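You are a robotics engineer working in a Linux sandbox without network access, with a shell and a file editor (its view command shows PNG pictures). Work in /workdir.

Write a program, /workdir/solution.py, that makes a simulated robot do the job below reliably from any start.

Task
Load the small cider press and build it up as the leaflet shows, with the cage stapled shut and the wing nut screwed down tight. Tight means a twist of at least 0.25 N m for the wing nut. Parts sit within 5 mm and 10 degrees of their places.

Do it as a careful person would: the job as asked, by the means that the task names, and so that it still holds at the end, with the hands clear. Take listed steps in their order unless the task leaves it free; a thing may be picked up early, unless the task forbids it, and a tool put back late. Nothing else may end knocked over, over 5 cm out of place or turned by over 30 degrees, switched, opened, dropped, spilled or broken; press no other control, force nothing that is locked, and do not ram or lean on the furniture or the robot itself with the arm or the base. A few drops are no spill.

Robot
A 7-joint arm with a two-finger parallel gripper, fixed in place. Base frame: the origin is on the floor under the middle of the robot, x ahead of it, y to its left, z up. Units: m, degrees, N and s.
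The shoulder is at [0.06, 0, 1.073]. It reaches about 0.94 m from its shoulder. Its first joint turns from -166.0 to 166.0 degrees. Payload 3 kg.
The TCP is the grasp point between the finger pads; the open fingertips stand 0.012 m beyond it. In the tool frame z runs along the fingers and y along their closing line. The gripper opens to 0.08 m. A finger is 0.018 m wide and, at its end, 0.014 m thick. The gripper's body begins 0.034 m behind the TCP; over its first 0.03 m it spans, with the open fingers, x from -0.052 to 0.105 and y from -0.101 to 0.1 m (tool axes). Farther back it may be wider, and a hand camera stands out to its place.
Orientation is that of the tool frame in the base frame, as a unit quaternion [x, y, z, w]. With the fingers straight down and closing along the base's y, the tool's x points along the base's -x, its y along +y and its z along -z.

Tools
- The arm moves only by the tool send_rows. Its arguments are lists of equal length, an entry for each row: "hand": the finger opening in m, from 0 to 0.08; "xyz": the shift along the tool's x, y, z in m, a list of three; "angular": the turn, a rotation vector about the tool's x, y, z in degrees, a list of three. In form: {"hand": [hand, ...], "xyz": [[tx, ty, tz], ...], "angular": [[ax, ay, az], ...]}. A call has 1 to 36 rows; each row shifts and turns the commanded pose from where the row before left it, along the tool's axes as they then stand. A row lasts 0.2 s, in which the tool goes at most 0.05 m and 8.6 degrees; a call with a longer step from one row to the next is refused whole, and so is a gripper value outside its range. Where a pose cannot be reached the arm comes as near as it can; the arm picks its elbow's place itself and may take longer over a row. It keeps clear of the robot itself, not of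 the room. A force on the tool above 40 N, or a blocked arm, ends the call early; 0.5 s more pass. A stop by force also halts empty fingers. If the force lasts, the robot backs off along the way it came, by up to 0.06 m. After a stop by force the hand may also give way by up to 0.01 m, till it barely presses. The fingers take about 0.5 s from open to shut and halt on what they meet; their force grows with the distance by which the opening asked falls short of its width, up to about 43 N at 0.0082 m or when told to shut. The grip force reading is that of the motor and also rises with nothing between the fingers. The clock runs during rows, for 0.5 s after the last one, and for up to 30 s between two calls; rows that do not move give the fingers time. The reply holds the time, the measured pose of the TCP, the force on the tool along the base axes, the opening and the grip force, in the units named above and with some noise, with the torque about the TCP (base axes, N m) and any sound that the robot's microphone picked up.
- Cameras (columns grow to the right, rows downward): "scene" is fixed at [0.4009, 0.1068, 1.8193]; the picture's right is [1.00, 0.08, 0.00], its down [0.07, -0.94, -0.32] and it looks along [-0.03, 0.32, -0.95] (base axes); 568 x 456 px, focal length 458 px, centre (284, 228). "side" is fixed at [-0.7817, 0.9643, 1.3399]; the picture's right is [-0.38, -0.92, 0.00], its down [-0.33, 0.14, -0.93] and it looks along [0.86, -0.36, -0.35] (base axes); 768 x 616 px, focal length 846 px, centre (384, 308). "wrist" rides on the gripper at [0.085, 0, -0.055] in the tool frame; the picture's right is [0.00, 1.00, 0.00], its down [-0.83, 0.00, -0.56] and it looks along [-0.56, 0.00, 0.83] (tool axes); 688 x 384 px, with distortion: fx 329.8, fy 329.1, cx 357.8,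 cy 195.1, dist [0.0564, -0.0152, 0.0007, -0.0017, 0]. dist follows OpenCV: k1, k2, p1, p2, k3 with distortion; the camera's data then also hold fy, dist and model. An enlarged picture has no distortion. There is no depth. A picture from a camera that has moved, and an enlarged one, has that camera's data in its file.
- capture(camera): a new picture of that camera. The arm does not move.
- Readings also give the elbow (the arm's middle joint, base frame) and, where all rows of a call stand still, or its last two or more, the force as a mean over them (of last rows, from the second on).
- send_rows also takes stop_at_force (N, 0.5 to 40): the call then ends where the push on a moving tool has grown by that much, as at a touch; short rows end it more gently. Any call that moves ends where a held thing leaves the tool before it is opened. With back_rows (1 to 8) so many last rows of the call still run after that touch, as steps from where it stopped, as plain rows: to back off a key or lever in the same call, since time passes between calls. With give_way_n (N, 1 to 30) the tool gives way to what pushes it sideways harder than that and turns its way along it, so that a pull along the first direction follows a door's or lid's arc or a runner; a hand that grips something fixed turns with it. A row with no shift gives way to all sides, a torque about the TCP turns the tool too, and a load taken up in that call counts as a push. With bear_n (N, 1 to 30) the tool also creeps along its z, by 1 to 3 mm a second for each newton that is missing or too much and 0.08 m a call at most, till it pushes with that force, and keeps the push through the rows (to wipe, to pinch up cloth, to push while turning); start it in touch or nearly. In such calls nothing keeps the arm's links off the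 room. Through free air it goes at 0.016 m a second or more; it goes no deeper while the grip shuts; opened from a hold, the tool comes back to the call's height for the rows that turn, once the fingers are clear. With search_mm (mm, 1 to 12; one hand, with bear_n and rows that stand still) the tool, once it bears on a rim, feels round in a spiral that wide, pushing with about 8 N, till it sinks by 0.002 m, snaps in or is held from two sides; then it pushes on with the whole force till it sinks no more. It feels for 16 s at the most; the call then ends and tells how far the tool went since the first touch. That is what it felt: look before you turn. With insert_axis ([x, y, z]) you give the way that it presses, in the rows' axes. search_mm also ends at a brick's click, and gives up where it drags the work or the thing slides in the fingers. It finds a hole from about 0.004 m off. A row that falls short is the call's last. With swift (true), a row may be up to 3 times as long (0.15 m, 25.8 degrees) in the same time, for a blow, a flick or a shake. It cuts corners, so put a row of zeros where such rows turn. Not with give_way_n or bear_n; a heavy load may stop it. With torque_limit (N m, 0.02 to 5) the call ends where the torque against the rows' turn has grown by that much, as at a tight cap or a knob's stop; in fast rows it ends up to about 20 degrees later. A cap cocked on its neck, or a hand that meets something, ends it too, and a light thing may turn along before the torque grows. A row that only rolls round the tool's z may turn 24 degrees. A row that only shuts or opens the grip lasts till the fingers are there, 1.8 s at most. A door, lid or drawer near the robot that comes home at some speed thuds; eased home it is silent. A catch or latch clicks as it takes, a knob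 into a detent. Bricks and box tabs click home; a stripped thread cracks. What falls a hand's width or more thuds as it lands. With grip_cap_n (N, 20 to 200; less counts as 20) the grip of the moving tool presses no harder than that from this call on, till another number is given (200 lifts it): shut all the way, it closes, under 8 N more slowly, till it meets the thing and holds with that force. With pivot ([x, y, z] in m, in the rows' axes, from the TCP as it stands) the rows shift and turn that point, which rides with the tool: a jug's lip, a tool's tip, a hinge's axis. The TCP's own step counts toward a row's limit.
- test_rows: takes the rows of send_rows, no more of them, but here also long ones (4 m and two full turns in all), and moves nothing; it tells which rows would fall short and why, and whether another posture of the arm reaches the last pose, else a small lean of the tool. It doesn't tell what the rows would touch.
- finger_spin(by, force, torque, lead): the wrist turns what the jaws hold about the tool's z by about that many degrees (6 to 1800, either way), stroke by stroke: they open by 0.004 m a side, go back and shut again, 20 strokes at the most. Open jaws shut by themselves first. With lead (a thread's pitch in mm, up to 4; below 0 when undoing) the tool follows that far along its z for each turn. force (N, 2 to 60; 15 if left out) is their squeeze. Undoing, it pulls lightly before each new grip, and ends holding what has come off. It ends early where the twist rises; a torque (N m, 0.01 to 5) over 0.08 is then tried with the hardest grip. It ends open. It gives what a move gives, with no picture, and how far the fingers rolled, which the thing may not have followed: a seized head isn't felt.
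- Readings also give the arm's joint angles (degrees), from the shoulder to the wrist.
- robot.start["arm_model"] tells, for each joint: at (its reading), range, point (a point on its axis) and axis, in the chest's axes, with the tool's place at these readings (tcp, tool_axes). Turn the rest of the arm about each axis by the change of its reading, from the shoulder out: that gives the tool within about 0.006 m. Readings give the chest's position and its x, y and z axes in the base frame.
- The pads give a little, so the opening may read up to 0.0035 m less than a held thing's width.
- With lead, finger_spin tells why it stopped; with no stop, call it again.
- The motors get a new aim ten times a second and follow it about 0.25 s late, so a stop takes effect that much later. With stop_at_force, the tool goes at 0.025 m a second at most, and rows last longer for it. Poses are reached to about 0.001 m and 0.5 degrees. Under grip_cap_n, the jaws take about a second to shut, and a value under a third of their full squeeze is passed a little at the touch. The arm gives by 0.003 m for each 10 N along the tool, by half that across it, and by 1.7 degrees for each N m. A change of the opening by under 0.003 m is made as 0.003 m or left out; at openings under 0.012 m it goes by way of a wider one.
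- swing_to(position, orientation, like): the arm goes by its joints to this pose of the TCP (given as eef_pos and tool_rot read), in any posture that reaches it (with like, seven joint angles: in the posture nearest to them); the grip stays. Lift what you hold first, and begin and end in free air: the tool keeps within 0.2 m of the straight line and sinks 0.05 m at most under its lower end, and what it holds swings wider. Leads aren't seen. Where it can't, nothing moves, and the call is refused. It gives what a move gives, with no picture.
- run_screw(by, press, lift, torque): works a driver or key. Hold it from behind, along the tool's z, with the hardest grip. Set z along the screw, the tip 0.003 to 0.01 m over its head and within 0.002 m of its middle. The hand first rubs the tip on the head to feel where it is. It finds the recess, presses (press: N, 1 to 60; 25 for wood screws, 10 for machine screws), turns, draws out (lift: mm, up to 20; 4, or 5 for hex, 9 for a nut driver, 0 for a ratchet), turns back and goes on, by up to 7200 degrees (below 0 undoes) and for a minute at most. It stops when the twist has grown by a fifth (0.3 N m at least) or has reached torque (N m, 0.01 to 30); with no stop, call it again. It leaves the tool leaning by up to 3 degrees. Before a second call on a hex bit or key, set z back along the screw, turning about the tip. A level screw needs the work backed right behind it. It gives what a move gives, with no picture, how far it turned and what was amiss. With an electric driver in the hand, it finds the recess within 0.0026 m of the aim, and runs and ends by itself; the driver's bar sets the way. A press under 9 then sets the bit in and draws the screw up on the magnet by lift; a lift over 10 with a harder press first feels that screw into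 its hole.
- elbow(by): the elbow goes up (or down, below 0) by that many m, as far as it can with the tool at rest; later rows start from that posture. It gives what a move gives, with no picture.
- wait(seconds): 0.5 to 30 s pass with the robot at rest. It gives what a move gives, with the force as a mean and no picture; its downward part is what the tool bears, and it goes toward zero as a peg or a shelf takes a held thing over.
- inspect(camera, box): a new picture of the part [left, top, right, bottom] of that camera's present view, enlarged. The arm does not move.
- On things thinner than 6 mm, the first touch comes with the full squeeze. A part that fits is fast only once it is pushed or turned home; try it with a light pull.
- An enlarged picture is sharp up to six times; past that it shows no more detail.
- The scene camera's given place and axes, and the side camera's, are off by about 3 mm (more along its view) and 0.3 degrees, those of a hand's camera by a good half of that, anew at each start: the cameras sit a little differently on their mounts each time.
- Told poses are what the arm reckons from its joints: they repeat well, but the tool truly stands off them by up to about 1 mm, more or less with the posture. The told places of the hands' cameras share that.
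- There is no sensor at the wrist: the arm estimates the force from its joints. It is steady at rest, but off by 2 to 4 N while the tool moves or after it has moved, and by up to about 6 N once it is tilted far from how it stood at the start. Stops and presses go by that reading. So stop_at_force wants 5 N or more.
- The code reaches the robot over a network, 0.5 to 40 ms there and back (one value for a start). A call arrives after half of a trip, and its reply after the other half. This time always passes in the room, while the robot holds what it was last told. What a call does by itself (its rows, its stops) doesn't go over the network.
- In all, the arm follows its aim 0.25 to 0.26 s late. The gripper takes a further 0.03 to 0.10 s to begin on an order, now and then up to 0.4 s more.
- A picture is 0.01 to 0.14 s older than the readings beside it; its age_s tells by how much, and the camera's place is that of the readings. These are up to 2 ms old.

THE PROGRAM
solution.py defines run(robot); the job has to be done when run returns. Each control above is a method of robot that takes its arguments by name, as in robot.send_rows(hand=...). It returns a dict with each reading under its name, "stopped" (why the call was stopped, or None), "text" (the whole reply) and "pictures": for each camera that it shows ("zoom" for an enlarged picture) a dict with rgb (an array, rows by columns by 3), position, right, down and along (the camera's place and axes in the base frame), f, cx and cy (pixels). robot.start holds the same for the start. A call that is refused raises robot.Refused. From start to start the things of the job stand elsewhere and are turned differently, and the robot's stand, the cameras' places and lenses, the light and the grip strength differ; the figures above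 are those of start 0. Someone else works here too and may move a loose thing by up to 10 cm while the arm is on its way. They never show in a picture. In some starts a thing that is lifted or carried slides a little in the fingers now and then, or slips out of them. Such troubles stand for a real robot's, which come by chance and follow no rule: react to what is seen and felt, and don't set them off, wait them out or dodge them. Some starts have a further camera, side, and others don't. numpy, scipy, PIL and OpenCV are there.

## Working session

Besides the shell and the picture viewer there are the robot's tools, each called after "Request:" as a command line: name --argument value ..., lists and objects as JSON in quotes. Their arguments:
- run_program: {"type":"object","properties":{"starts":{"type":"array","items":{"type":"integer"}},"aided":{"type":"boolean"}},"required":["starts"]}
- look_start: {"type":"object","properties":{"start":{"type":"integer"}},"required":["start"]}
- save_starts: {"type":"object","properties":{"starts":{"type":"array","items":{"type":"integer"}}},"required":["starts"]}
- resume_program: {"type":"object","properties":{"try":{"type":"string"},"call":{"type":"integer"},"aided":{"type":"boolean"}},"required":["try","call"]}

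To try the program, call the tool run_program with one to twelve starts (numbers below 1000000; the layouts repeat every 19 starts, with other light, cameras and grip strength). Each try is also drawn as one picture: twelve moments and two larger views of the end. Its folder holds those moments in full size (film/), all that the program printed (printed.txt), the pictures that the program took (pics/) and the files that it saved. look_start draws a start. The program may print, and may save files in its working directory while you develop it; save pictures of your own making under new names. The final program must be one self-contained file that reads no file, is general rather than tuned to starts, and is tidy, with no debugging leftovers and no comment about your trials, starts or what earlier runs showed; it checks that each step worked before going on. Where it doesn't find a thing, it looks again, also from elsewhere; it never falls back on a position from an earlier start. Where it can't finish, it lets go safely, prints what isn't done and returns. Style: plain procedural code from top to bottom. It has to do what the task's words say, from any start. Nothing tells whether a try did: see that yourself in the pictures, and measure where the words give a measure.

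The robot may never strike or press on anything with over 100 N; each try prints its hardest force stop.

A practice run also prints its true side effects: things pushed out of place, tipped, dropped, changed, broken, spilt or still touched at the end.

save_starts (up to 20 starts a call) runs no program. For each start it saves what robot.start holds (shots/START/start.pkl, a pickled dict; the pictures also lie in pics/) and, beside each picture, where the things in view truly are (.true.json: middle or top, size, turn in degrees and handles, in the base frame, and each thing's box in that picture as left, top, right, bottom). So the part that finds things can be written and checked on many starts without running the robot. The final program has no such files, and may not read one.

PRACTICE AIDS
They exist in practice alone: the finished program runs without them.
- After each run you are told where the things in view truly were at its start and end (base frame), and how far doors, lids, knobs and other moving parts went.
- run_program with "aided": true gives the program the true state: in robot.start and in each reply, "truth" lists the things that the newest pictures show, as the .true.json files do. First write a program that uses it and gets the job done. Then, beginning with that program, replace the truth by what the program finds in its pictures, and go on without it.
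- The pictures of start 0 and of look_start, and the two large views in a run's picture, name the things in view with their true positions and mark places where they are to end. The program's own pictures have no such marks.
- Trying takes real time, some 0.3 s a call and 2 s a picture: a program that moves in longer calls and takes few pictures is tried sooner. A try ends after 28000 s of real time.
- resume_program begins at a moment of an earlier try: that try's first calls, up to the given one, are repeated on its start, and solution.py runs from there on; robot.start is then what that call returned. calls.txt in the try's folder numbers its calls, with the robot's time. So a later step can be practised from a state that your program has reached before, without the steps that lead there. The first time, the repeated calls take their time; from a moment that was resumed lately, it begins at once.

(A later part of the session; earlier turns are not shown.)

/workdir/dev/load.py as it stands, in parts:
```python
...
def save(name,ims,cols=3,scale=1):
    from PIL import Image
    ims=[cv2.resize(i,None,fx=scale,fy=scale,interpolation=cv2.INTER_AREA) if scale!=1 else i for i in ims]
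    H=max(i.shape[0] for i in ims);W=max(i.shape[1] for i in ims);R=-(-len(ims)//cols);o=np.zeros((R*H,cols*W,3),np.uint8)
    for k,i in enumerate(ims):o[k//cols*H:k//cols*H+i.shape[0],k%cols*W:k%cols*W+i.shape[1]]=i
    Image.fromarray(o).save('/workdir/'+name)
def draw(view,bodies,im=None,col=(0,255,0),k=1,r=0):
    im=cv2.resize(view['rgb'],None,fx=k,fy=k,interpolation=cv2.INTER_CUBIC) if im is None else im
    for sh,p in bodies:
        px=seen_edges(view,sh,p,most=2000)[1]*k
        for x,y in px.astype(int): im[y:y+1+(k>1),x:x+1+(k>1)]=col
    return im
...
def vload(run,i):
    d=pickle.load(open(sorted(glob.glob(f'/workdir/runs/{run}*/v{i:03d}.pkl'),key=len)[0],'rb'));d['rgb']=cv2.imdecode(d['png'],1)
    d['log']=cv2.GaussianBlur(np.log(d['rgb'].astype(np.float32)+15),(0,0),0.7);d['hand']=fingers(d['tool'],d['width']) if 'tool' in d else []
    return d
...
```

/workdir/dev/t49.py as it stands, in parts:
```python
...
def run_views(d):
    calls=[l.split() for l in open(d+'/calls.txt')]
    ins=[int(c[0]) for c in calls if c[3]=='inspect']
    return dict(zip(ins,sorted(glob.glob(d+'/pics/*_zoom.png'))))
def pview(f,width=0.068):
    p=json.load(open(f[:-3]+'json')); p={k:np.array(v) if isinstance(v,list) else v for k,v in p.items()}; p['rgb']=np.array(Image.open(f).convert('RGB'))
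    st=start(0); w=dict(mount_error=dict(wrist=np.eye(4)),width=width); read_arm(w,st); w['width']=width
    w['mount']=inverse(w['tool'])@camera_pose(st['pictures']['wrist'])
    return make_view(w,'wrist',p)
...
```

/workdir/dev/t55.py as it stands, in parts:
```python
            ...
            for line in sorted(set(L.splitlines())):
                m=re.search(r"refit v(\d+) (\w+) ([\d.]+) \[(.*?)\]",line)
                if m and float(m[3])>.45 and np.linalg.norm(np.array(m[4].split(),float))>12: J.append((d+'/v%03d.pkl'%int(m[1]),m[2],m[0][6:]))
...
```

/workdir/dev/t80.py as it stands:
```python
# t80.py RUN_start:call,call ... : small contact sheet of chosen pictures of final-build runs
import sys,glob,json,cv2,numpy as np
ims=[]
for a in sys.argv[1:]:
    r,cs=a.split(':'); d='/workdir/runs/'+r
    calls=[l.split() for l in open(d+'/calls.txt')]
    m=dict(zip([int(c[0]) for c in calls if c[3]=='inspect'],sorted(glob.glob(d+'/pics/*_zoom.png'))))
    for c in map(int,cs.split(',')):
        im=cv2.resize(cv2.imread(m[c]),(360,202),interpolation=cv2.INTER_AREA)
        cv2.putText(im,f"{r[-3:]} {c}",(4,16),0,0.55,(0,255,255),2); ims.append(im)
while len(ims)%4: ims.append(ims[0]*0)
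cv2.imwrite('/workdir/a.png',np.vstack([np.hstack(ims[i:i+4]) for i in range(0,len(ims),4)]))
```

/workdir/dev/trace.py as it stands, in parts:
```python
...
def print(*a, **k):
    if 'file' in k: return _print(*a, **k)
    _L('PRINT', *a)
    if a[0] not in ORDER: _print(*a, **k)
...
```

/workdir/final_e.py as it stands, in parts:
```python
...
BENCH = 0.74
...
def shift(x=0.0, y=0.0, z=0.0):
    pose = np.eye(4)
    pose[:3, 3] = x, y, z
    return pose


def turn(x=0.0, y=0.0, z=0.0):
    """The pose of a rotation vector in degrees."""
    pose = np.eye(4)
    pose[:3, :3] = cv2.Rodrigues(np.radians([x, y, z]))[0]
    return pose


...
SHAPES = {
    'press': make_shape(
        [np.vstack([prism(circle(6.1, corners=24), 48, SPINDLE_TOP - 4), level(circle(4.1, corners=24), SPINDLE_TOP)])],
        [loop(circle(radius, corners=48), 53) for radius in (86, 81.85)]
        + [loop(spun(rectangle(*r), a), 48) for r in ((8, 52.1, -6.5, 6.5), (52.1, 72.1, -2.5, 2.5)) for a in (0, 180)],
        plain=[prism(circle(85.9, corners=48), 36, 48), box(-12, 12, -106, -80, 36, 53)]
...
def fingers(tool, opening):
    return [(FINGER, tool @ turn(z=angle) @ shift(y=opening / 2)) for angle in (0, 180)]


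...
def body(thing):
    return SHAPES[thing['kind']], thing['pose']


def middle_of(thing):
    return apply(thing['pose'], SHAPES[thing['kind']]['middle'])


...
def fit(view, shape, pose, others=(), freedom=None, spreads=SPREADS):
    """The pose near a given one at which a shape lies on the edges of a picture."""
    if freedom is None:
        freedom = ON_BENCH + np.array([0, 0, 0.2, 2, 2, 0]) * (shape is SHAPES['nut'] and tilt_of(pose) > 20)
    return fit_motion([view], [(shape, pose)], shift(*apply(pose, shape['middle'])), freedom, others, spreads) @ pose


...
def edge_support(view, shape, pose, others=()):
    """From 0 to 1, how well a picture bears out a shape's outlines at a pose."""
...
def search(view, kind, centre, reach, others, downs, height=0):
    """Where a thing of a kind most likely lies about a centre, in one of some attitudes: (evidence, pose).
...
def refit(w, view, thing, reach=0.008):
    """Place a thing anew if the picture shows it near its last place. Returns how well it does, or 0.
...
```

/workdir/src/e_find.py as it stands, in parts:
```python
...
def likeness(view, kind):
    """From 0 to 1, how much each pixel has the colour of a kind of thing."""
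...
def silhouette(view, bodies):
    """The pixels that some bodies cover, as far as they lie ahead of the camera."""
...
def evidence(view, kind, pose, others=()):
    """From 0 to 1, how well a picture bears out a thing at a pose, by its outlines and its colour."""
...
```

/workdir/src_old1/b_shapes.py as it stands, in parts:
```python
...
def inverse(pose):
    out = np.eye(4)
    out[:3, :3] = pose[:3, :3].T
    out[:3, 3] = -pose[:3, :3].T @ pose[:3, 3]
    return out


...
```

View /workdir/a.png

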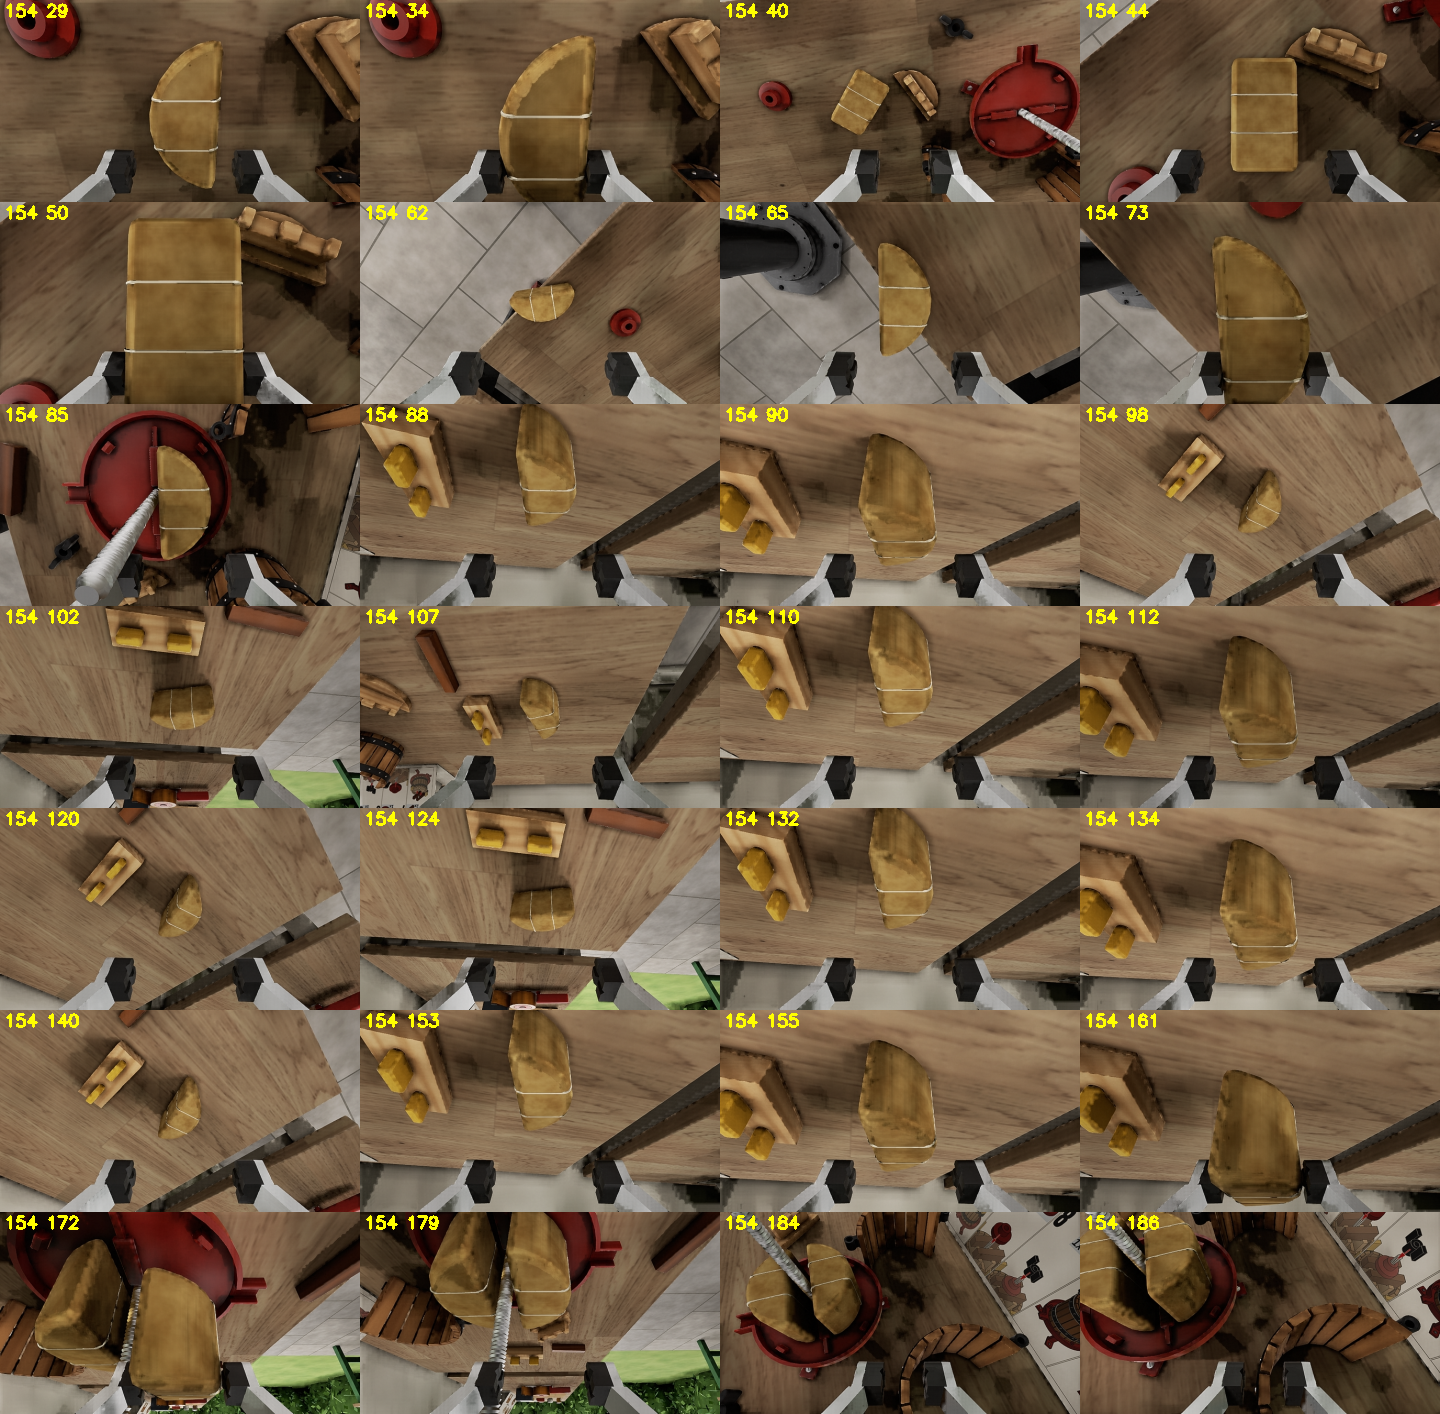

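```bash
cd /workdir && cat dev/t49.py; cat dev/load.py; sed -n 1,125p src/e_find.py
```

```text
exec(open('/workdir/dev/load.py').read())
from PIL import Image
def run_views(d):
    calls=[l.split() for l in open(d+'/calls.txt')]
    ins=[int(c[0]) for c in calls if c[3]=='inspect']
    return dict(zip(ins,sorted(glob.glob(d+'/pics/*_zoom.png'))))
def pview(f,width=0.068):
    p=json.load(open(f[:-3]+'json')); p={k:np.array(v) if isinstance(v,list) else v for k,v in p.items()}; p['rgb']=np.array(Image.open(f).convert('RGB'))
    st=start(0); w=dict(mount_error=dict(wrist=np.eye(4)),width=width); read_arm(w,st); w['width']=width
    w['mount']=inverse(w['tool'])@camera_pose(st['pictures']['wrist'])
    return make_view(w,'wrist',p)
if __name__=='__main__':
    m=run_views('runs/067_start104'); ims=[]
    for c,wd in ((322,.03),(338,.068),(328,.068),(330,.068),(373,.036),(492,.068)):
        v=pview(m[c],wd); out=[]
        for down in [UPRIGHT,(0,0,1)]+DOWNS['nut']:
            e,p=search(v,'nut',np.array([.84,.2,.74]),.15,[],[down]); out.append((e,p))
        print(c,[round(e,2) for e,p in out], [np.round(apply(p,SHAPES['nut']['middle']),3) for e,p in out[:2] if p is not None])
        for e,p in out[:2]:
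            if p is not None:
                im=draw(v,[(SHAPES['nut'],p)],k=2); x,y=(project(v,apply(p,SHAPES['nut']['middle']))*2).astype(int)
                ims.append(im[max(0,y-130):y+130,max(0,x-200):x+200])
    save('a.png',ims,4)
import glob,sys,pickle,json
for _f in sorted(glob.glob('/workdir/src/*.py')): exec(compile(open(_f).read(),_f,'exec'))
NAMES={'pulp bundle':('bundle',31),'cage half':('cage',34.4),'cage staple':('staple',0),'half-moon board':('board',31),'press block':('block',0),'pressure plate':('plate',0),'wing nut':('nut',0),'staple block':('holder',0)}
def from_truth(t):
    k,o=NAMES[t['name']]
    return dict(kind=k,pose=shift(t['centre'][0],t['centre'][1],t['foot_top_z'][0]+(0.021 if k=='staple' else 0))@turn(z=t['yaw'])@shift(y=-o*MM))
def truth(s):
    T={}
    for c in ['scene','wrist','side']:
        for t in json.load(open(f'/workdir/shots/{s}/pics/000_{c}.true.json'))['things']:T[(t['name'],tuple(t['centre']))]=t
    L=[from_truth(t) for t in T.values() if t['name']!='staple block']
    st=[t for t in L if t['kind']=='staple'];h=between(st[0]['pose'],st[1]['pose'],.5);h[2,3]=.74
    return L+[dict(kind='holder',pose=h)]
def start(s): return pickle.load(open(f'/workdir/shots/{s}/start.pkl','rb'))
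def views(s):
    f=sorted(glob.glob(f'/workdir/runs/*_start{s}/views.pkl'))[-1];d=pickle.load(open(f,'rb'))
    for v in d['V'].values(): v['log']=cv2.GaussianBlur(np.log(v['rgb'].astype(np.float32)+15),(0,0),0.7)
    return d
def save(name,ims,cols=3,scale=1):
    from PIL import Image
    ims=[cv2.resize(i,None,fx=scale,fy=scale,interpolation=cv2.INTER_AREA) if scale!=1 else i for i in ims]
    H=max(i.shape[0] for i in ims);W=max(i.shape[1] for i in ims);R=-(-len(ims)//cols);o=np.zeros((R*H,cols*W,3),np.uint8)
    for k,i in enumerate(ims):o[k//cols*H:k//cols*H+i.shape[0],k%cols*W:k%cols*W+i.shape[1]]=i
    Image.fromarray(o).save('/workdir/'+name)
def draw(view,bodies,im=None,col=(0,255,0),k=1,r=0):
    im=cv2.resize(view['rgb'],None,fx=k,fy=k,interpolation=cv2.INTER_CUBIC) if im is None else im
    for sh,p in bodies:
        px=seen_edges(view,sh,p,most=2000)[1]*k
        for x,y in px.astype(int): im[y:y+1+(k>1),x:x+1+(k>1)]=col
    return im
def world(s):
    FX=pickle.load(open('/workdir/dev/fixed.pkl','rb'))[s];st=start(s)
    P=dict(kind='press',pose=pickle.load(open('/workdir/dev/press.pkl','rb'))[s])
    w=dict(tried=[],edge=.238,chain=arm_chain(st),held=None,grasps={},press=P,things=[P,dict(kind='leaflet',pose=FX['leaflet'])]+truth(s),opening=.08)
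    w['bench']=cv2.convexHull(np.vstack([apply(t['pose'],SHAPES[t['kind']]['corners'])[:,:2] for t in w['things']]).astype(np.float32))
    read_arm(w,st);w['aim']=w['tool'];return w
def vload(run,i):
    d=pickle.load(open(sorted(glob.glob(f'/workdir/runs/{run}*/v{i:03d}.pkl'),key=len)[0],'rb'));d['rgb']=cv2.imdecode(d['png'],1)
    d['log']=cv2.GaussianBlur(np.log(d['rgb'].astype(np.float32)+15),(0,0),0.7);d['hand']=fingers(d['tool'],d['width']) if 'tool' in d else []
    return d
def vbodies(v): return [(SHAPES[t['kind']],v['tool']@t['in_hand'] if i in v['held'] else t['pose']) for i,t in enumerate(v['things'])]
def vdraw(v,k=1):
    im=cv2.resize(v['rgb'],None,fx=k,fy=k,interpolation=cv2.INTER_CUBIC);B=vbodies(v)
    for i,(sh,p) in enumerate(B):
        for x,y in (seen_edges(v,sh,p,B[:i]+B[i+1:]+v['hand'],most=900)[1]*k).astype(int): im[y,x]=(0,255,0)
    return im
def show(run,ids,cols=3,over=True,k=1): save('a.png',[vdraw(vload(run,i),k) if over else vload(run,i)['rgb'] for i in ids],cols)


# ---------------------------------------------------------------- finding things

# Log red/green, log green/blue and log green of each thing against the bench's wood: the mean and the spread.
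COLOURS = {
    'press': ((0.75, -0.1, -0.8), (0.25, 0.12, 0.5)), 'plate': ((0.73, -0.12, -0.75), (0.22, 0.1, 0.4)),
    'leaflet': ((-0.19, -0.22, 0.5), (0.07, 0.08, 0.5)), 'nut': ((-0.2, -0.25, -1.1), (0.11, 0.13, 0.5)),
    'bundle': ((-0.02, 0.25, 0.42), (0.06, 0.07, 0.35)), 'cage': ((0.12, 0.13, -0.2), (0.08, 0.13, 0.5)),
    'block': ((0.21, 0.07, -0.46), (0.08, 0.11, 0.45)), 'board': ((0.065, 0.14, 0.1), (0.06, 0.06, 0.45)),
    'holder': ((0.02, 0.12, 0.37), (0.055, 0.06, 0.3)), 'staple': ((0.05, 0.63, 0.15), (0.11, 0.2, 0.6)),
    'bench': ((0, 0.02, 0), (0.08, 0.08, 0.6)), 'iron': ((-0.2, -0.25, -1.15), (0.15, 0.18, 0.6)),
}
# How a part that has fallen over may lie: the direction of its frame that then points down.
DOWNS = dict(bundle=[(0, -1, 0), (0, 1, 0)], cage=[(0, 1, 0), (0, -1, 0)], staple=[(1, 0, 0), (0, 1, 0), (0, 0, 1)],
             board=[(0, 0, 1), (0, 0.73, 0.68), (0, -0.92, 0.4)], block=[(1, 0, 0), (0, 1, 0)], plate=[(0, 0, 1), (1, 0, 0)],
             nut=[(0.3, 1, 0), (0, 1, 0), (-0.3, 1, 0), (0, 0.67, 0.74), (0, 0, 1)])
ASLANT = [UPRIGHT] + [(x, y, -1) for x, y in circle(0.25, corners=6)]  # how one may stand that has landed on other things
LEANING = [(x, y, -1) for x, y in circle(0.65, corners=8)]  # or against them
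FARTHEST = 1.02  # nothing farther from the robot's middle could be reached
SYMMETRY = dict(plate=10, nut=180, block=180, holder=180, staple=180)


def likeness(view, kind):
    """From 0 to 1, how much each pixel has the colour of a kind of thing."""
    if 'tones' not in view:
        tones = view['log'] @ np.float32([[1, 0, 0], [-1, 1, 1], [0, -1, 0]])
        some = tones[::4, ::4].reshape(-1, 3)
        wood = some[(some[:, 0] > 0) & (some[:, 0] < 0.4) & (some[:, 1] > 0.12) & (some[:, 1] < 0.45)]
        view['tones'] = tones - np.median(wood if len(wood) > 50 else some, axis=0)
    mean, spread = np.float32(COLOURS[kind])
    return np.exp(-0.5 * (((view['tones'] - mean) / spread) ** 2).sum(2))


def bench_mask(view):
    """The hull of the largest wooden face in a picture."""
    wood = cv2.morphologyEx((likeness(view, 'bench') > 0.3).astype(np.uint8), cv2.MORPH_OPEN, np.ones((7, 7)))
    outlines = cv2.findContours(wood, cv2.RETR_EXTERNAL, cv2.CHAIN_APPROX_SIMPLE)[0]
    if view['camera'] == 'wrist' or not outlines:
        return np.ones_like(wood)
    return cv2.dilate(cv2.fillConvexPoly(wood * 0, cv2.convexHull(max(outlines, key=cv2.contourArea)), 1), np.ones((15, 15)))


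def silhouette(view, bodies):
    """The pixels that some bodies cover, as far as they lie ahead of the camera."""
    mask = np.zeros(view['rgb'].shape[:2], np.uint8)
    for points in (apply(pose, solid) for shape, pose in bodies for solid in shape['solids']):
        depths = (points - view['pose'][:3, 3]) @ view['pose'][:3, 2] - 0.02
        ahead, behind = np.flatnonzero(depths > 0)[:, None], depths <= 0
        cuts = points[ahead] + (points[behind] - points[ahead]) * (depths[ahead] / (depths[ahead] - depths[behind]))[..., None]
        if len(ahead):
            pixels = project(view, np.vstack([points[~behind], *cuts]))
            cv2.fillConvexPoly(mask, cv2.convexHull(np.clip(pixels, -30000, 30000).astype(np.int32)), 1)
    return mask > 0


def unexplained(view, others, on_top=False):
    """The pixels at which a missing thing may show: beside the known ones or, if it may lie on top of them, beside their edges."""
    known = silhouette(view, view['hand'] if on_top else [*others, *view['hand']]).astype(np.uint8)
    for i, (shape, pose) in enumerate(others if on_top else []):
        for pixel in seen_edges(view, shape, pose, [*others[:i], *others[i + 1:]], most=5000)[1]:
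            cv2.circle(known, pixel.astype(int), 2, 1, -1)
    return 1 - known.astype(np.float32)


def sample(image, pixels):
    return cv2.remap(image, (pixels - 0.5).astype(np.float32), None, cv2.INTER_LINEAR)


def edge_field(view):
    """The direction of the edges as a doubled angle, near 1 in length where they are strong."""
    if 'field' not in view:
        slope = (cv2.Sobel(view['log'], -1, 1, 0) + 1j * cv2.Sobel(view['log'], -1, 0, 1)) / 8
        field = (slope ** 2).sum(2) / ((np.abs(slope) ** 2).sum(2) + 0.045 ** 2)
        blur = 1.3 * max(1, pixels_per_mm(view, on_level(view, view['centre'], BENCH + 0.03)[0]))
        view['field'] = cv2.GaussianBlur(np.dstack([field.real, field.imag]).astype(np.float32), (0, 0), blur)
    return view['field']


def grid(reach, step):
    line = np.arange(-reach, reach + step / 2, step)
    return np.stack([*np.meshgrid(line, line), np.zeros((len(line), len(line)))], axis=2)


def shifts_within(reach, step):
    return grid(reach, step).reshape(-1, 3)


def colour_spots(view, kind, centre, reach, free, count, height):
    """The places at a height above the bench, about a centre, at which the free pixels have most of a thing's colour."""
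    shape, step = SHAPES[kind], 4 * MM
    points = grid(reach, step) + [*centre[:2], BENCH + height]
    free, pixels = bench_mask(view) * free, project(view, points)
    colour, edges = (cv2.GaussianBlur(sample(image * free, pixels), (0, 0), 0.25 * shape['radius'] / step)
                     for image in (likeness(view, kind), np.linalg.norm(edge_field(view), axis=2) ** 2))
    amount = colour * np.sqrt(edges) * (np.linalg.norm(points[..., :2], axis=2) < FARTHEST)
    spots = []
    while len(spots) < count and amount.max() > 0.01:
        spots.append(points.reshape(-1, 3)[amount.argmax()])
        amount[np.linalg.norm(points - spots[-1], axis=2) < 0.7 * shape['radius']] = 0
    return spots


def match_edges(view, shape, poses, shifts, free=None, count=1):
    """Of all the poses with all the shifts, the few that lay most of a shape's edges on the picture's, at its free pixels."""
    found, edges = [], edge_field(view) * (unexplained(view, []) if free is None else free)[..., None]
    for pose in poses:
        points, _, normals, outline = seen_edges(view, shape, pose, most=220)
        if len(points) > 10:
            pixels = project(view, shifts[:, None] + points)
            doubled = np.c_[normals[:, 0] ** 2 - normals[:, 1] ** 2, 2 * normals.prod(1)] * (0.5 + outline[:, None])
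            marks = np.einsum('spk,pk->s', sample(edges, pixels), doubled) / (0.5 + outline).sum()
            found.append((marks.max(), shift(*shifts[marks.argmax()]) @ pose))
    return [pose for _, pose in sorted(found, key=lambda f: -f[0])[:count]]


def evidence(view, kind, pose, others=()):
    """From 0 to 1, how well a picture bears out a thing at a pose, by its outlines and its colour."""
    shape = SHAPES[kind]
    pixels, eye = np.argwhere(silhouette(view, [(shape, pose)]).T) + 0.5, view['pose'][:3, 3]
    pixels = pixels[::1 + len(pixels) // 400]
    distance = np.linalg.norm(apply(pose, shape['middle']) - eye) - 0.4 * shape['radius']
    points = eye + distance * unit(on_level(view, pixels, BENCH) - eye)
    seen = ~np.any([hidden(points, eye, *other) for other in [*others, *view['hand']]] + [np.zeros(len(points))], axis=0)
    if seen.sum() < max(30, 0.3 * len(seen)):
```

```bash
cd /workdir && cat src/d_vision.py
```

```text
# ---------------------------------------------------------------- pictures

def camera_pose(picture):
    pose = shift(*picture['position'])
    pose[:3, :3] = Rotation.from_matrix(np.c_[picture['right'], picture['down'], picture['along']]).as_matrix()
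    return pose


def make_view(w, camera, picture):
    """A picture with its camera's pose, put right by what is known of that camera's mount."""
    told = camera_pose(picture)
    view = dict(camera=camera, told=told, pose=told @ w['mount_error'][camera], f=picture['f'],
                centre=np.array([picture['cx'], picture['cy']]), rgb=picture['rgb'], hand=[],
                log=cv2.GaussianBlur(np.log(picture['rgb'].astype(np.float32) + 15), (0, 0), 0.7))
    if camera == 'wrist':
        view['tool'] = told @ inverse(w['mount'])
        view['hand'] = fingers(view['tool'], w['width'])
    return view


def project(view, points):
    local = apply(inverse(view['pose']), points)
    return view['centre'] + view['f'] * local[..., :2] / np.maximum(local[..., 2:], 1e-3)


def on_level(view, pixels, z):
    """Where the rays through some pixels meet the level z."""
    flat = (np.atleast_2d(pixels) - view['centre']) / view['f']
    rays = np.c_[flat, np.ones(len(flat))] @ view['pose'][:3, :3].T
    return view['pose'][:3, 3] + rays * (z - view['pose'][2, 3]) / np.minimum(rays[:, 2:], -1e-3)


def in_picture(view, pixels, border=3):
    return ((pixels > border) & (pixels < np.array(view['rgb'].shape[1::-1]) - border)).all(-1)


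def enlarge(w, camera, centre, width):
    """A new picture of a part of a camera's view, so many pixels wide."""
    size = np.array(w['lens'][camera]['rgb'].shape[1::-1])
    span = size * np.clip(width / size[0], 1 / 6, 1)
    corner = np.clip(centre - span / 2, 0, size - span)
    reply = w['robot'].inspect(camera=camera, box=[int(round(v)) for v in (*corner, *(corner + span))])
    return make_view(w, camera, reply['pictures']['zoom'])


def wrist_view(w, points=None, border=25):
    """A picture from the wrist, enlarged about some points if given."""
    lens = w['lens']['wrist']
    size = np.array(lens['rgb'].shape[1::-1])
    if points is None:
        return enlarge(w, 'wrist', size / 2, size[0])
    whole = dict(pose=w['tool'] @ w['mount'], f=lens['f'], centre=np.array([lens['cx'], lens['cy']]))
    pixels = np.clip(project(whole, points), 0, size)
    low, high = pixels.min(0) - border, pixels.max(0) + border
    return enlarge(w, 'wrist', (low + high) / 2, ((high - low) / size).max() * size[0])


def scene_view(w, points):
    """One sharp picture of the part of the scene camera's view that holds the points, joined from enlarged ones."""
    lens = w['lens']['scene']
    size = np.array(lens['rgb'].shape[1::-1])
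    whole = dict(pose=camera_pose(lens), f=lens['f'], centre=np.array([lens['cx'], lens['cy']]))
    pixels = np.clip(project(whole, points), 0, size)
    low, high = pixels.min(0), pixels.max(0)
    scale = (lens['position'][2] - BENCH) / lens['f'] / MM
    span = size / scale
    centre = (whole['centre'] - low) * scale
    joined = np.zeros((*((high - low) * scale).astype(int)[::-1], 3), np.uint8)
    columns, rows = (np.linspace(a + s / 2, b - s / 2, int(np.ceil((b - a) / (0.96 * s)))) for a, b, s in zip(low, high, span))
    for x in columns:
        for y in rows:
            tile = enlarge(w, 'scene', np.array([x, y]), span[0])
            k = lens['f'] * scale / tile['f']
            warp = np.c_[k * np.eye(2), centre - 0.5 - k * (tile['centre'] - 0.5)]
            cv2.warpAffine(tile['rgb'], warp, joined.shape[1::-1], joined, borderMode=cv2.BORDER_TRANSPARENT)
    return make_view(w, 'scene', dict(lens, rgb=joined, f=lens['f'] * scale, cx=centre[0], cy=centre[1]))


# ---------------------------------------------------------------- fitting shapes to edges

def hidden(points, eye, shape, pose):
    """Which points a shape hides from the eye."""
    back = inverse(pose)
    points, eye = apply(back, points), apply(back, eye)
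    rays = unit(eye - points)
    near = np.linalg.norm(np.cross(shape['middle'] - points, rays), axis=1) < shape['radius']
    out = np.zeros(len(points), bool)
    if near.any():
        slope = rays[near] @ shape['planes'][:, :3].T
        slope[np.abs(slope) < 1e-9] = 1e-9
        meet = -(points[near] @ shape['planes'][:, :3].T + shape['planes'][:, 3] + 1e-4) / slope
        enter = np.maximum.reduceat(np.where(slope < 0, meet, 0), shape['first'], axis=1)
        leave = np.minimum.reduceat(np.where(slope > 0, meet, 9), shape['first'], axis=1)
        out[near] = (np.maximum(enter, 0) < np.minimum(leave, np.linalg.norm(eye - points[near], axis=1)[:, None])).any(1)
    return out


def seen_edges(view, shape, pose, others=(), most=700):
    """The edge samples of a shape that a view shows: points, pixels, normals in the picture, and which lie on an outline."""
    eye = view['pose'][:3, 3]
    rays = unit(apply(inverse(pose), eye) - shape['points'])
    left, right = (shape['left'] * rays).sum(1) > 0, (shape['right'] * rays).sum(1) > 0
    index = np.flatnonzero(((left ^ right) | (shape['sharp'] & left)) & (np.abs((shape['along'] * rays).sum(1)) < 0.9))
    index = index[in_picture(view, project(view, apply(pose, shape['points'][index])))]
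    index = index[::1 + len(index) // most]
    for other, other_pose in [(shape, pose), *others]:
        index = index[~hidden(apply(pose, shape['points'][index]), eye, other, other_pose)]
    points = apply(pose, shape['points'][index])
    pixels = project(view, points)
    along = unit(project(view, points + 1e-4 * shape['along'][index] @ pose[:3, :3].T) - pixels)
    return points, pixels, along[:, ::-1] * [-1, 1], (left ^ right)[index]


def nearest_edges(view, pixels, normals, spread):
    """Along each normal, the offset to the picture's nearest strong edge, and its strength from 0 to 1."""
    offsets = np.arange(-2.5 * spread - 1, 2.5 * spread + 1.01, 0.5)
    profile = 0
    for aside in (-1.5, 0, 1.5):
        places = (pixels + aside * normals[:, ::-1] * [-1, 1] - 0.5)[:, None] + offsets[:, None] * normals[:, None]
        profile = profile + cv2.remap(view['log'], places.astype(np.float32), None, cv2.INTER_LINEAR, borderMode=cv2.BORDER_REPLICATE) / 3
    slope = np.linalg.norm(profile[:, 2:] - profile[:, :-2], axis=2)
    before, here, after = slope[:, :-2], slope[:, 1:-1], slope[:, 2:]
    offsets = offsets[2:-2] + 0.25 * (before - after) / np.minimum(before - 2 * here + after, -1e-6)
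    peaks = here * ((here >= before) & (here > after))
    best = np.arange(len(pixels)), (peaks ** 2 / (peaks ** 2 + 0.15 ** 2) * np.exp(-0.5 * (offsets / spread) ** 2)).argmax(1)
    return offsets[best] * (peaks[best] > 0), peaks[best] ** 2 / (peaks[best] ** 2 + 0.06 ** 2)


def pixels_per_mm(view, point):
    return view['f'] * MM / np.linalg.norm(point - view['pose'][:3, 3])


def edge_terms(view, shape, pose, others, spread):
    """Edge points, the pixels that each goes along its normal per m that it moves, its offset and its weight."""
    points, pixels, normals, _ = seen_edges(view, shape, pose, others)
    if not len(points):
        return points, points, np.zeros(0), np.zeros(0)
    spread = max(1.3, spread * pixels_per_mm(view, points.mean(0)))
    offsets, strength = nearest_edges(view, pixels, normals, spread)
    local = apply(inverse(view['pose']), points)
    slopes = np.c_[normals, -(normals * local[:, :2]).sum(1) / local[:, 2]] * view['f'] / local[:, 2:]
    return points, slopes @ view['pose'][:3, :3].T, offsets, strength / (1 + (2 * offsets / spread) ** 2)


def motion_terms(points, slopes, frame):
    """Pixels per mm of shift and per degree of turn about the axes of a frame."""
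    axes = frame[:3, :3]
    return np.c_[slopes @ axes * MM, np.radians(np.cross(points - frame[:3, 3], slopes) @ axes)]


def nudge(change):
    return shift(*(change[:3] * MM)) @ turn(*change[3:])


ON_BENCH, PERCHED = np.array([[30, 30, 0.01, 0.01, 0.01, 30], [30, 30, 10, 10, 10, 30]])
SPREADS = (3, 2, 1.5, 1, 0.7, 0.5, 0.5)


def fit_motion(views, bodies, frame, freedom, others=(), spreads=SPREADS):
    """The motion that lays some bodies together on to the edges of some pictures.

    The freedom tells how far they may shift (mm) and turn (degrees) along the
    axes of the frame, and the spreads how far (mm) edges are sought in each round.
    """
    motion, total, stiffness = np.eye(4), np.zeros(6), 4 / np.asarray(freedom, float) ** 2
    for spread in spreads:
        matrix, vector = np.diag(stiffness), -stiffness * total
        moved = [(shape, motion @ pose) for shape, pose in bodies]
        for view, (i, (shape, pose)) in product(views, enumerate(moved)):
            points, slopes, offsets, weights = edge_terms(view, shape, pose, [*moved[:i], *moved[i + 1:], *others, *view['hand']], spread)
            terms = motion_terms(points, slopes, motion @ frame)
            matrix, vector = matrix + terms.T @ (terms * weights[:, None]), vector + terms.T @ (weights * offsets)
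        change = np.linalg.solve(matrix, vector) * (1.3 if spread > 1 else 1)
        motion, total = motion @ frame @ nudge(change) @ inverse(frame), total + change
    return motion


def fit(view, shape, pose, others=(), freedom=None, spreads=SPREADS):
    """The pose near a given one at which a shape lies on the edges of a picture."""
    if freedom is None:
        freedom = ON_BENCH + np.array([0, 0, 0.2, 2, 2, 0]) * (shape is SHAPES['nut'] and tilt_of(pose) > 20)
    return fit_motion([view], [(shape, pose)], shift(*apply(pose, shape['middle'])), freedom, others, spreads) @ pose


def above_bench(shape, pose):
    return raised(pose, max(0, -lowest([(shape, pose)])))


def fit_perched(views, shape, pose, others):
    """The same for a shape that may lean on other things or lie on them, by pictures from several sides."""
    pose = above_bench(shape, pose)
    return above_bench(shape, fit_motion(views, [(shape, pose)], shift(*apply(pose, shape['middle'])), PERCHED, others, (4, 3, *SPREADS)) @ pose)


def tipped(shape, pose):
    """A pose tipped a little to all sides, about the shape's middle."""
    centre = shift(*apply(pose, shape['middle']))
    return [centre @ turn(x, y) @ inverse(centre) @ pose for x, y in circle(11, corners=6)]


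def edge_support(view, shape, pose, others=()):
    """From 0 to 1, how well a picture bears out a shape's outlines at a pose."""
    points, pixels, normals, outline = seen_edges(view, shape, pose, [*others, *view['hand']])
    if not outline.any():
        return 0.0
    tolerance = max(1.3, 0.6 * pixels_per_mm(view, points.mean(0)))
    offsets, strength = nearest_edges(view, pixels[outline], normals[outline], 1.5 * tolerance)
    return float((strength * np.exp(-0.5 * (offsets / tolerance) ** 2)).sum() / max(outline.sum(), 40))


def mean_support(views, shape, pose, others):
    return np.mean([edge_support(view, shape, pose, others) for view in views])


def calibrate(views, press):
    """Fit the error of a camera's mount together with the place of the press. Returns both."""
    error, total = np.eye(4), np.zeros(12)
    stiffness = 10 / np.array([2, 2, 2, 0.2, 0.2, 0.2, *ON_BENCH]) ** 2
    for spread in (6, 5, 4, 3, 3, 2, 2, 1.5, 1.5, 1, 1, 1, 0.7, 0.7):
        matrix, vector = np.diag(stiffness), -stiffness * total
        for view in views:
            view['pose'] = view['told'] @ error
            points, slopes, offsets, weights = edge_terms(view, SHAPES['press'], press, view['hand'], spread)
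            terms = np.c_[-motion_terms(points, slopes, view['pose']), motion_terms(points, slopes, press)]
            matrix, vector = matrix + terms.T @ (terms * weights[:, None]), vector + terms.T @ (weights * offsets)
        change = np.linalg.solve(matrix, vector)
        error, press, total = error @ nudge(change[:6]), press @ nudge(change[6:]), total + change
    return error, press
```

```bash
cd /workdir && export OMP_NUM_THREADS=1 OPENBLAS_NUM_THREADS=1 && sed -n 125,218p src/e_find.py; cat > dev/t82.py <<'EOF'
__name__='x'
exec(open('/workdir/dev/t49.py').read())
m=run_views('runs/084_start154'); ims=[]
sh=SHAPES['bundle']; p0=shift(.92,.022,BENCH)@turn(z=-30)@shift(y=-.031)
for c in (88,90,110,112,132,134,153,155):
    v=pview(m[c],.06); w=dict(things=[],held=None,press=dict(pose=shift(.566,-.354,BENCH)),tool=v['tool'],width=.06,opening=.06)
    t=dict(kind='bundle',pose=p0); w['things']=[t]
    mk=refit(w,v,t,0.025); ev=evidence(v,'bundle',t['pose'])
    sil=silhouette(v,[body(t)])
    likeness(v,'bundle')
    print(c,'mark %.2f ev %.2f'%(mk,ev),(inverse(p0)@t['pose'])[:3,3].round(4),'tones',np.median(v['tones'][sil],0).round(2),'like %.2f'%likeness(v,'bundle')[sil].mean())
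    ims.append(draw(v,[body(t)]))
save('a.png',ims,2,0.8)
EOF
python3 dev/t82.py
```

```text
    if seen.sum() < max(30, 0.3 * len(seen)):
        return 0.0
    colour = sample(likeness(view, kind), pixels[None, seen]).mean() / (0.3 if kind == 'holder' else 0.4)
    mark = edge_support(view, shape, pose, others) * min(1, colour)
    if kind == 'cage':
        eyes = apply(pose, np.vstack([level(circle(5.4, x, EYE_Y, 12), EYE_TOP) for x in (-EYE_X, EYE_X)]) * MM)
        mark *= 0.6 + sample(likeness(view, 'iron') * unexplained(view, others), project(view, eyes)[None]).mean()
    return mark


def has_room(view, shape, pose, others):
    """Whether a thing could be at a pose: it doesn't cut into the others, nor is it one of them over again."""
    middles = [(other, apply(inverse(other_pose) @ pose, shape['middle'])) for other, other_pose in others]
    shared = silhouette(view, [other for other in others if other[0] is shape])[silhouette(view, [(shape, pose)])]
    return clearance([(shape, pose)], others, 0) > -0.006 and shared.sum() < 0.55 * len(shared) and all(
        np.linalg.norm(middle - other['middle']) > 0.012 and gap_to_points(other, middle[None], 0.001) > 0 for other, middle in middles)


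def search(view, kind, centre, reach, others, downs, height=0):
    """Where a thing of a kind most likely lies about a centre, in one of some attitudes: (evidence, pose).

    It is sought on the bench, or perched on other things at about a height above it.
    """
    shape, freedom, free = SHAPES[kind], PERCHED if height else None, unexplained(view, others, height > 0)
    shifts = shifts_within(0.45 * shape['radius'] + 0.006, 2.5 * MM)
    best = 0.0, None
    for spot in colour_spots(view, kind, centre, reach, free, 2 if height else 5, height + 0.7 * shape['high'][2]):
        for down in downs:
            upright = down[2] < -0.9
            turns = np.arange(0, SYMMETRY.get(kind, 360) if upright or kind == 'block' else 360, np.clip(0.4 / shape['radius'], 6, 10))
            poses = [shift(*spot[:2], BENCH + height) @ turn(z=angle) @ resting(kind, down) for angle in turns]
            poses = [fit(view, shape, pose, others, freedom) for pose in match_edges(view, shape, poses, shifts, free, 3)]
            if kind == 'cage' and upright and poses:
                poses += [fit(view, shape, poses[0] @ turn(z=angle), others, freedom) for angle in SLAT_ANGLES[[2, 3, 5, 6]]]
            poses = [pose for pose in poses if has_room(view, shape, raised(pose, 0.003 * (height > 0)), others)]
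            best = max([best, *[(evidence(view, kind, pose, others) * (1 if upright else 0.95), pose) for pose in poses]], key=lambda f: f[0])
        if best[0] > 0.6:
            break
    return best


def ways_to_lie(kind):
    """How a thing may have come to rest on the bench. A staple doesn't stay on its legs."""
    return [UPRIGHT] * (kind != 'staple') + DOWNS.get(kind, [])


def find_parts(view, kinds, centre, reach, others, least, fallen_too):
    """Find things of these kinds. The surest are taken first, so that they don't distract from the rest."""
    found, missing = [], list(kinds)
    for needed in np.arange(0.5, least - 0.01, -0.1):
        for kind in list(missing):
            downs = ways_to_lie(kind) if fallen_too else [UPRIGHT]
            mark, pose = search(view, kind, centre, reach, others + [body(thing) for thing in found], downs)
            if mark > needed:
                found.append(dict(kind=kind, pose=pose, fell=fallen_too, doubtful=fallen_too and mark < 0.75))
                missing.remove(kind)
    return found


def find_press(view, chain, centre, reach):
    """The press by its red tray, with its spout on the robot's side; None if the picture doesn't show it."""
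    shape = SHAPES['press']
    for spot in colour_spots(view, 'press', centre, reach, unexplained(view, []), 1, FLOOR * MM):
        poses = [shift(*spot[:2], BENCH) @ turn(z=angle) for angle in bearing(chain, spot)[0] - 90 + np.arange(-88, 89, 4)]
        pose = match_edges(view, shape, poses, shifts_within(0.02, 2.5 * MM))[0]
        pose = fit(view, shape, pose)
        if evidence(view, 'press', pose) > 0.2:
            return pose
    return None


def find_edge(view, press):
    """How far before the press the bench ends."""
    distances = np.arange(0.12, 0.45, 0.002)
    points = np.array([[[x, -y, 0] for x in np.linspace(-0.4, 0.4, 80)] for y in distances])
    wood = np.median(sample(likeness(view, 'bench'), project(view, apply(press, points))), axis=1)
    return distances[np.cumsum(wood - wood[:20].mean() / 2).argmax()]


def find_leaflet(view, press):
    """The leaflet that stands behind the press: (evidence, pose)."""
    shape, paper = SHAPES['leaflet'], cv2.GaussianBlur(likeness(view, 'leaflet'), (0, 0), 2)
    along, up = np.linspace(-0.2, 0.2, 30), np.linspace(0.05, 0.6, 8)
    inside = np.vstack([level(np.c_[along, 0 * along + 0.006], 0.012), *[np.outer(up, [0, 0.135, 0.27]) + [x, 0, 0] for x in (-0.203, 0.203)]])
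    outside = np.vstack([level(np.c_[along, 0 * along - 0.008], 0), *[np.outer(up, [0, 0.135, 0.27]) + [x, 0, 0] for x in (-0.219, 0.219)]])
    shifts = grid(0.3, 5 * MM)[40:100].reshape(-1, 3) @ press[:3, :3].T
    found = []
    for angle in range(-30, 31, 2):
        pose = press @ shift(y=0.2) @ turn(z=angle)
        marks = sum(sign * sample(paper, project(view, shifts[:, None] + apply(pose, points))).mean(1)
                    for sign, points in ((1, inside), (-1, outside)))
        found.append((marks.max(), shift(*shifts[marks.argmax()]) @ pose))
    mark, pose = max(found, key=lambda f: f[0])
    return mark, fit(view, shape, pose, spreads=(4, 3, 2))
88 mark 0.72 ev 0.43 [ 0.0003  0.0008 -0.    ] tones [0.05 0.29 0.01] like 0.25
90 mark 0.64 ev 0.18 [ 0.0012 -0.0001 -0.    ] tones [ 0.06  0.3  -0.16] like 0.10
110 mark 0.69 ev 0.45 [ 0.0002  0.0006 -0.    ] tones [0.05 0.29 0.02] like 0.26
112 mark 0.61 ev 0.15 [ 0.0011 -0.0003 -0.    ] tones [ 0.06  0.3  -0.15] like 0.10
132 mark 0.70 ev 0.46 [-0.0004  0.0003 -0.    ] tones [0.05 0.29 0.02] like 0.26
134 mark 0.65 ev 0.15 [ 0.0012  0.     -0.    ] tones [ 0.06  0.3  -0.16] like 0.10
153 mark 0.69 ev 0.43 [ 0.0002  0.0006 -0.    ] tones [0.05 0.29 0.02] like 0.26
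155 mark 0.66 ev 0.17 [ 0.001 -0.    -0.   ] tones [ 0.06  0.3  -0.15] like 0.10
```

```bash
cd /workdir && export OMP_NUM_THREADS=1 OPENBLAS_NUM_THREADS=1 && cat > dev/t83.py <<'EOF'
# colour evidence in the looks before a grip, and of the same pose on bare bench
exec(open('/workdir/dev/load.py').read())
import re,collections
R=collections.defaultdict(list); G=collections.defaultdict(list)
for f in sorted(glob.glob('/workdir/runs/05[012]_start*/log.txt'))[int(sys.argv[1])::2]:
    run=f.split('/')[3]; kind=None
    for l in open(f):
        m=re.search(r'== pick (\w+) \[(.*?)\]',l)
        if m: kind,pos,ids=m[1],np.array(m[2].split(','),float),[]; continue
        m=re.search(r'refit v(\d+) (\w+)',l)
        if m and m[2]==kind: ids.append(int(m[1]))
        if 'hold v' in l and kind and len(ids)==2:
            v=vload(run+'/',ids[1]) if False else pickle.load(open(f'/workdir/runs/{run}/v{ids[1]:03d}.pkl','rb'))
            v['rgb']=cv2.imdecode(v['png'],1); v['log']=cv2.GaussianBlur(np.log(v['rgb'].astype(np.float32)+15),(0,0),0.7); v['hand']=fingers(v['tool'],v['width'])
            T=[t for t in v['things'] if t['kind']==kind]; t=min(T,key=lambda t:np.linalg.norm(middle_of(t)-pos))
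            others=[body(o) for o in v['things'] if o is not t]
            p=fit(v,SHAPES[kind],t['pose'],others); mk=edge_support(v,SHAPES[kind],p,others)
            R[kind].append((evidence(v,kind,p,others),mk))
            for dy in (-.075,.075):
                q=fit(v,SHAPES[kind],shift(*(dy*v['tool'][:2,1]))@p,others)
                G[kind].append((evidence(v,kind,q,others),edge_support(v,SHAPES[kind],q,others)))
        if 'hold v' in l or '== ' in l: kind=None
for k in R:
    a,g=np.array(R[k]),np.array(G[k])
    print(k,len(a),'real ev lowest',np.sort(a[:,0])[:4].round(2),'mark lowest',np.sort(a[:,1])[:3].round(2),'| beside: marks>.45',int((g[:,1]>.45).sum()),'of',len(g),'their ev',np.sort(g[g[:,1]>.45,0])[::-1][:4].round(2))
EOF
(python3 dev/t83.py 0 > /tmp/a.txt 2>&1 &  python3 dev/t83.py 1 > /tmp/b.txt 2>&1; wait); cat /tmp/a.txt /tmp/b.txt
```

```text
bundle 30 real ev lowest [0.49 0.53 0.56 0.66] mark lowest [0.67 0.7  0.72] | beside: marks>.45 0 of 60 their ev []
cage 35 real ev lowest [0.31 0.31 0.33 0.43] mark lowest [0.69 0.72 0.72] | beside: marks>.45 0 of 70 their ev []
staple 41 real ev lowest [0.48 0.53 0.56 0.58] mark lowest [0.6  0.64 0.66] | beside: marks>.45 0 of 82 their ev []
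board 37 real ev lowest [0.72 0.77 0.79 0.8 ] mark lowest [0.72 0.77 0.79] | beside: marks>.45 0 of 74 their ev []
block 35 real ev lowest [0.66 0.75 0.76 0.76] mark lowest [0.75 0.76 0.77] | beside: marks>.45 0 of 70 their ev []
plate 16 real ev lowest [0.63 0.7  0.79 0.79] mark lowest [0.65 0.79 0.79] | beside: marks>.45 0 of 32 their ev []
nut 15 real ev lowest [0.78 0.8  0.82 0.83] mark lowest [0.78 0.8  0.82] | beside: marks>.45 0 of 30 their ev []
bundle 34 real ev lowest [0.24 0.49 0.52 0.59] mark lowest [0.7  0.71 0.71] | beside: marks>.45 0 of 68 their ev []
cage 42 real ev lowest [0.21 0.31 0.39 0.43] mark lowest [0.47 0.68 0.7 ] | beside: marks>.45 0 of 84 their ev []
staple 31 real ev lowest [0.54 0.55 0.58 0.59] mark lowest [0.79 0.81 0.82] | beside: marks>.45 0 of 62 their ev []
board 37 real ev lowest [0.65 0.68 0.7  0.77] mark lowest [0.7  0.7  0.77] | beside: marks>.45 0 of 74 their ev []
block 34 real ev lowest [0.52 0.57 0.66 0.67] mark lowest [0.7  0.73 0.74] | beside: marks>.45 0 of 68 their ev []
plate 16 real ev lowest [0.53 0.67 0.71 0.72] mark lowest [0.72 0.74 0.78] | beside: marks>.45 0 of 32 their ev []
nut 17 real ev lowest [0.78 0.8  0.83 0.83] mark lowest [0.78 0.8  0.83] | beside: marks>.45 0 of 34 their ev []
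```

```bash
cd /workdir && python3 dev/t80.py 084_start157:26,46,48,50,52,54,56,58,346,352,357,365 084_start149:55,65,68,222,224,232,288,292 084_start150:98,102,108,111
```

```text
(no output)
```

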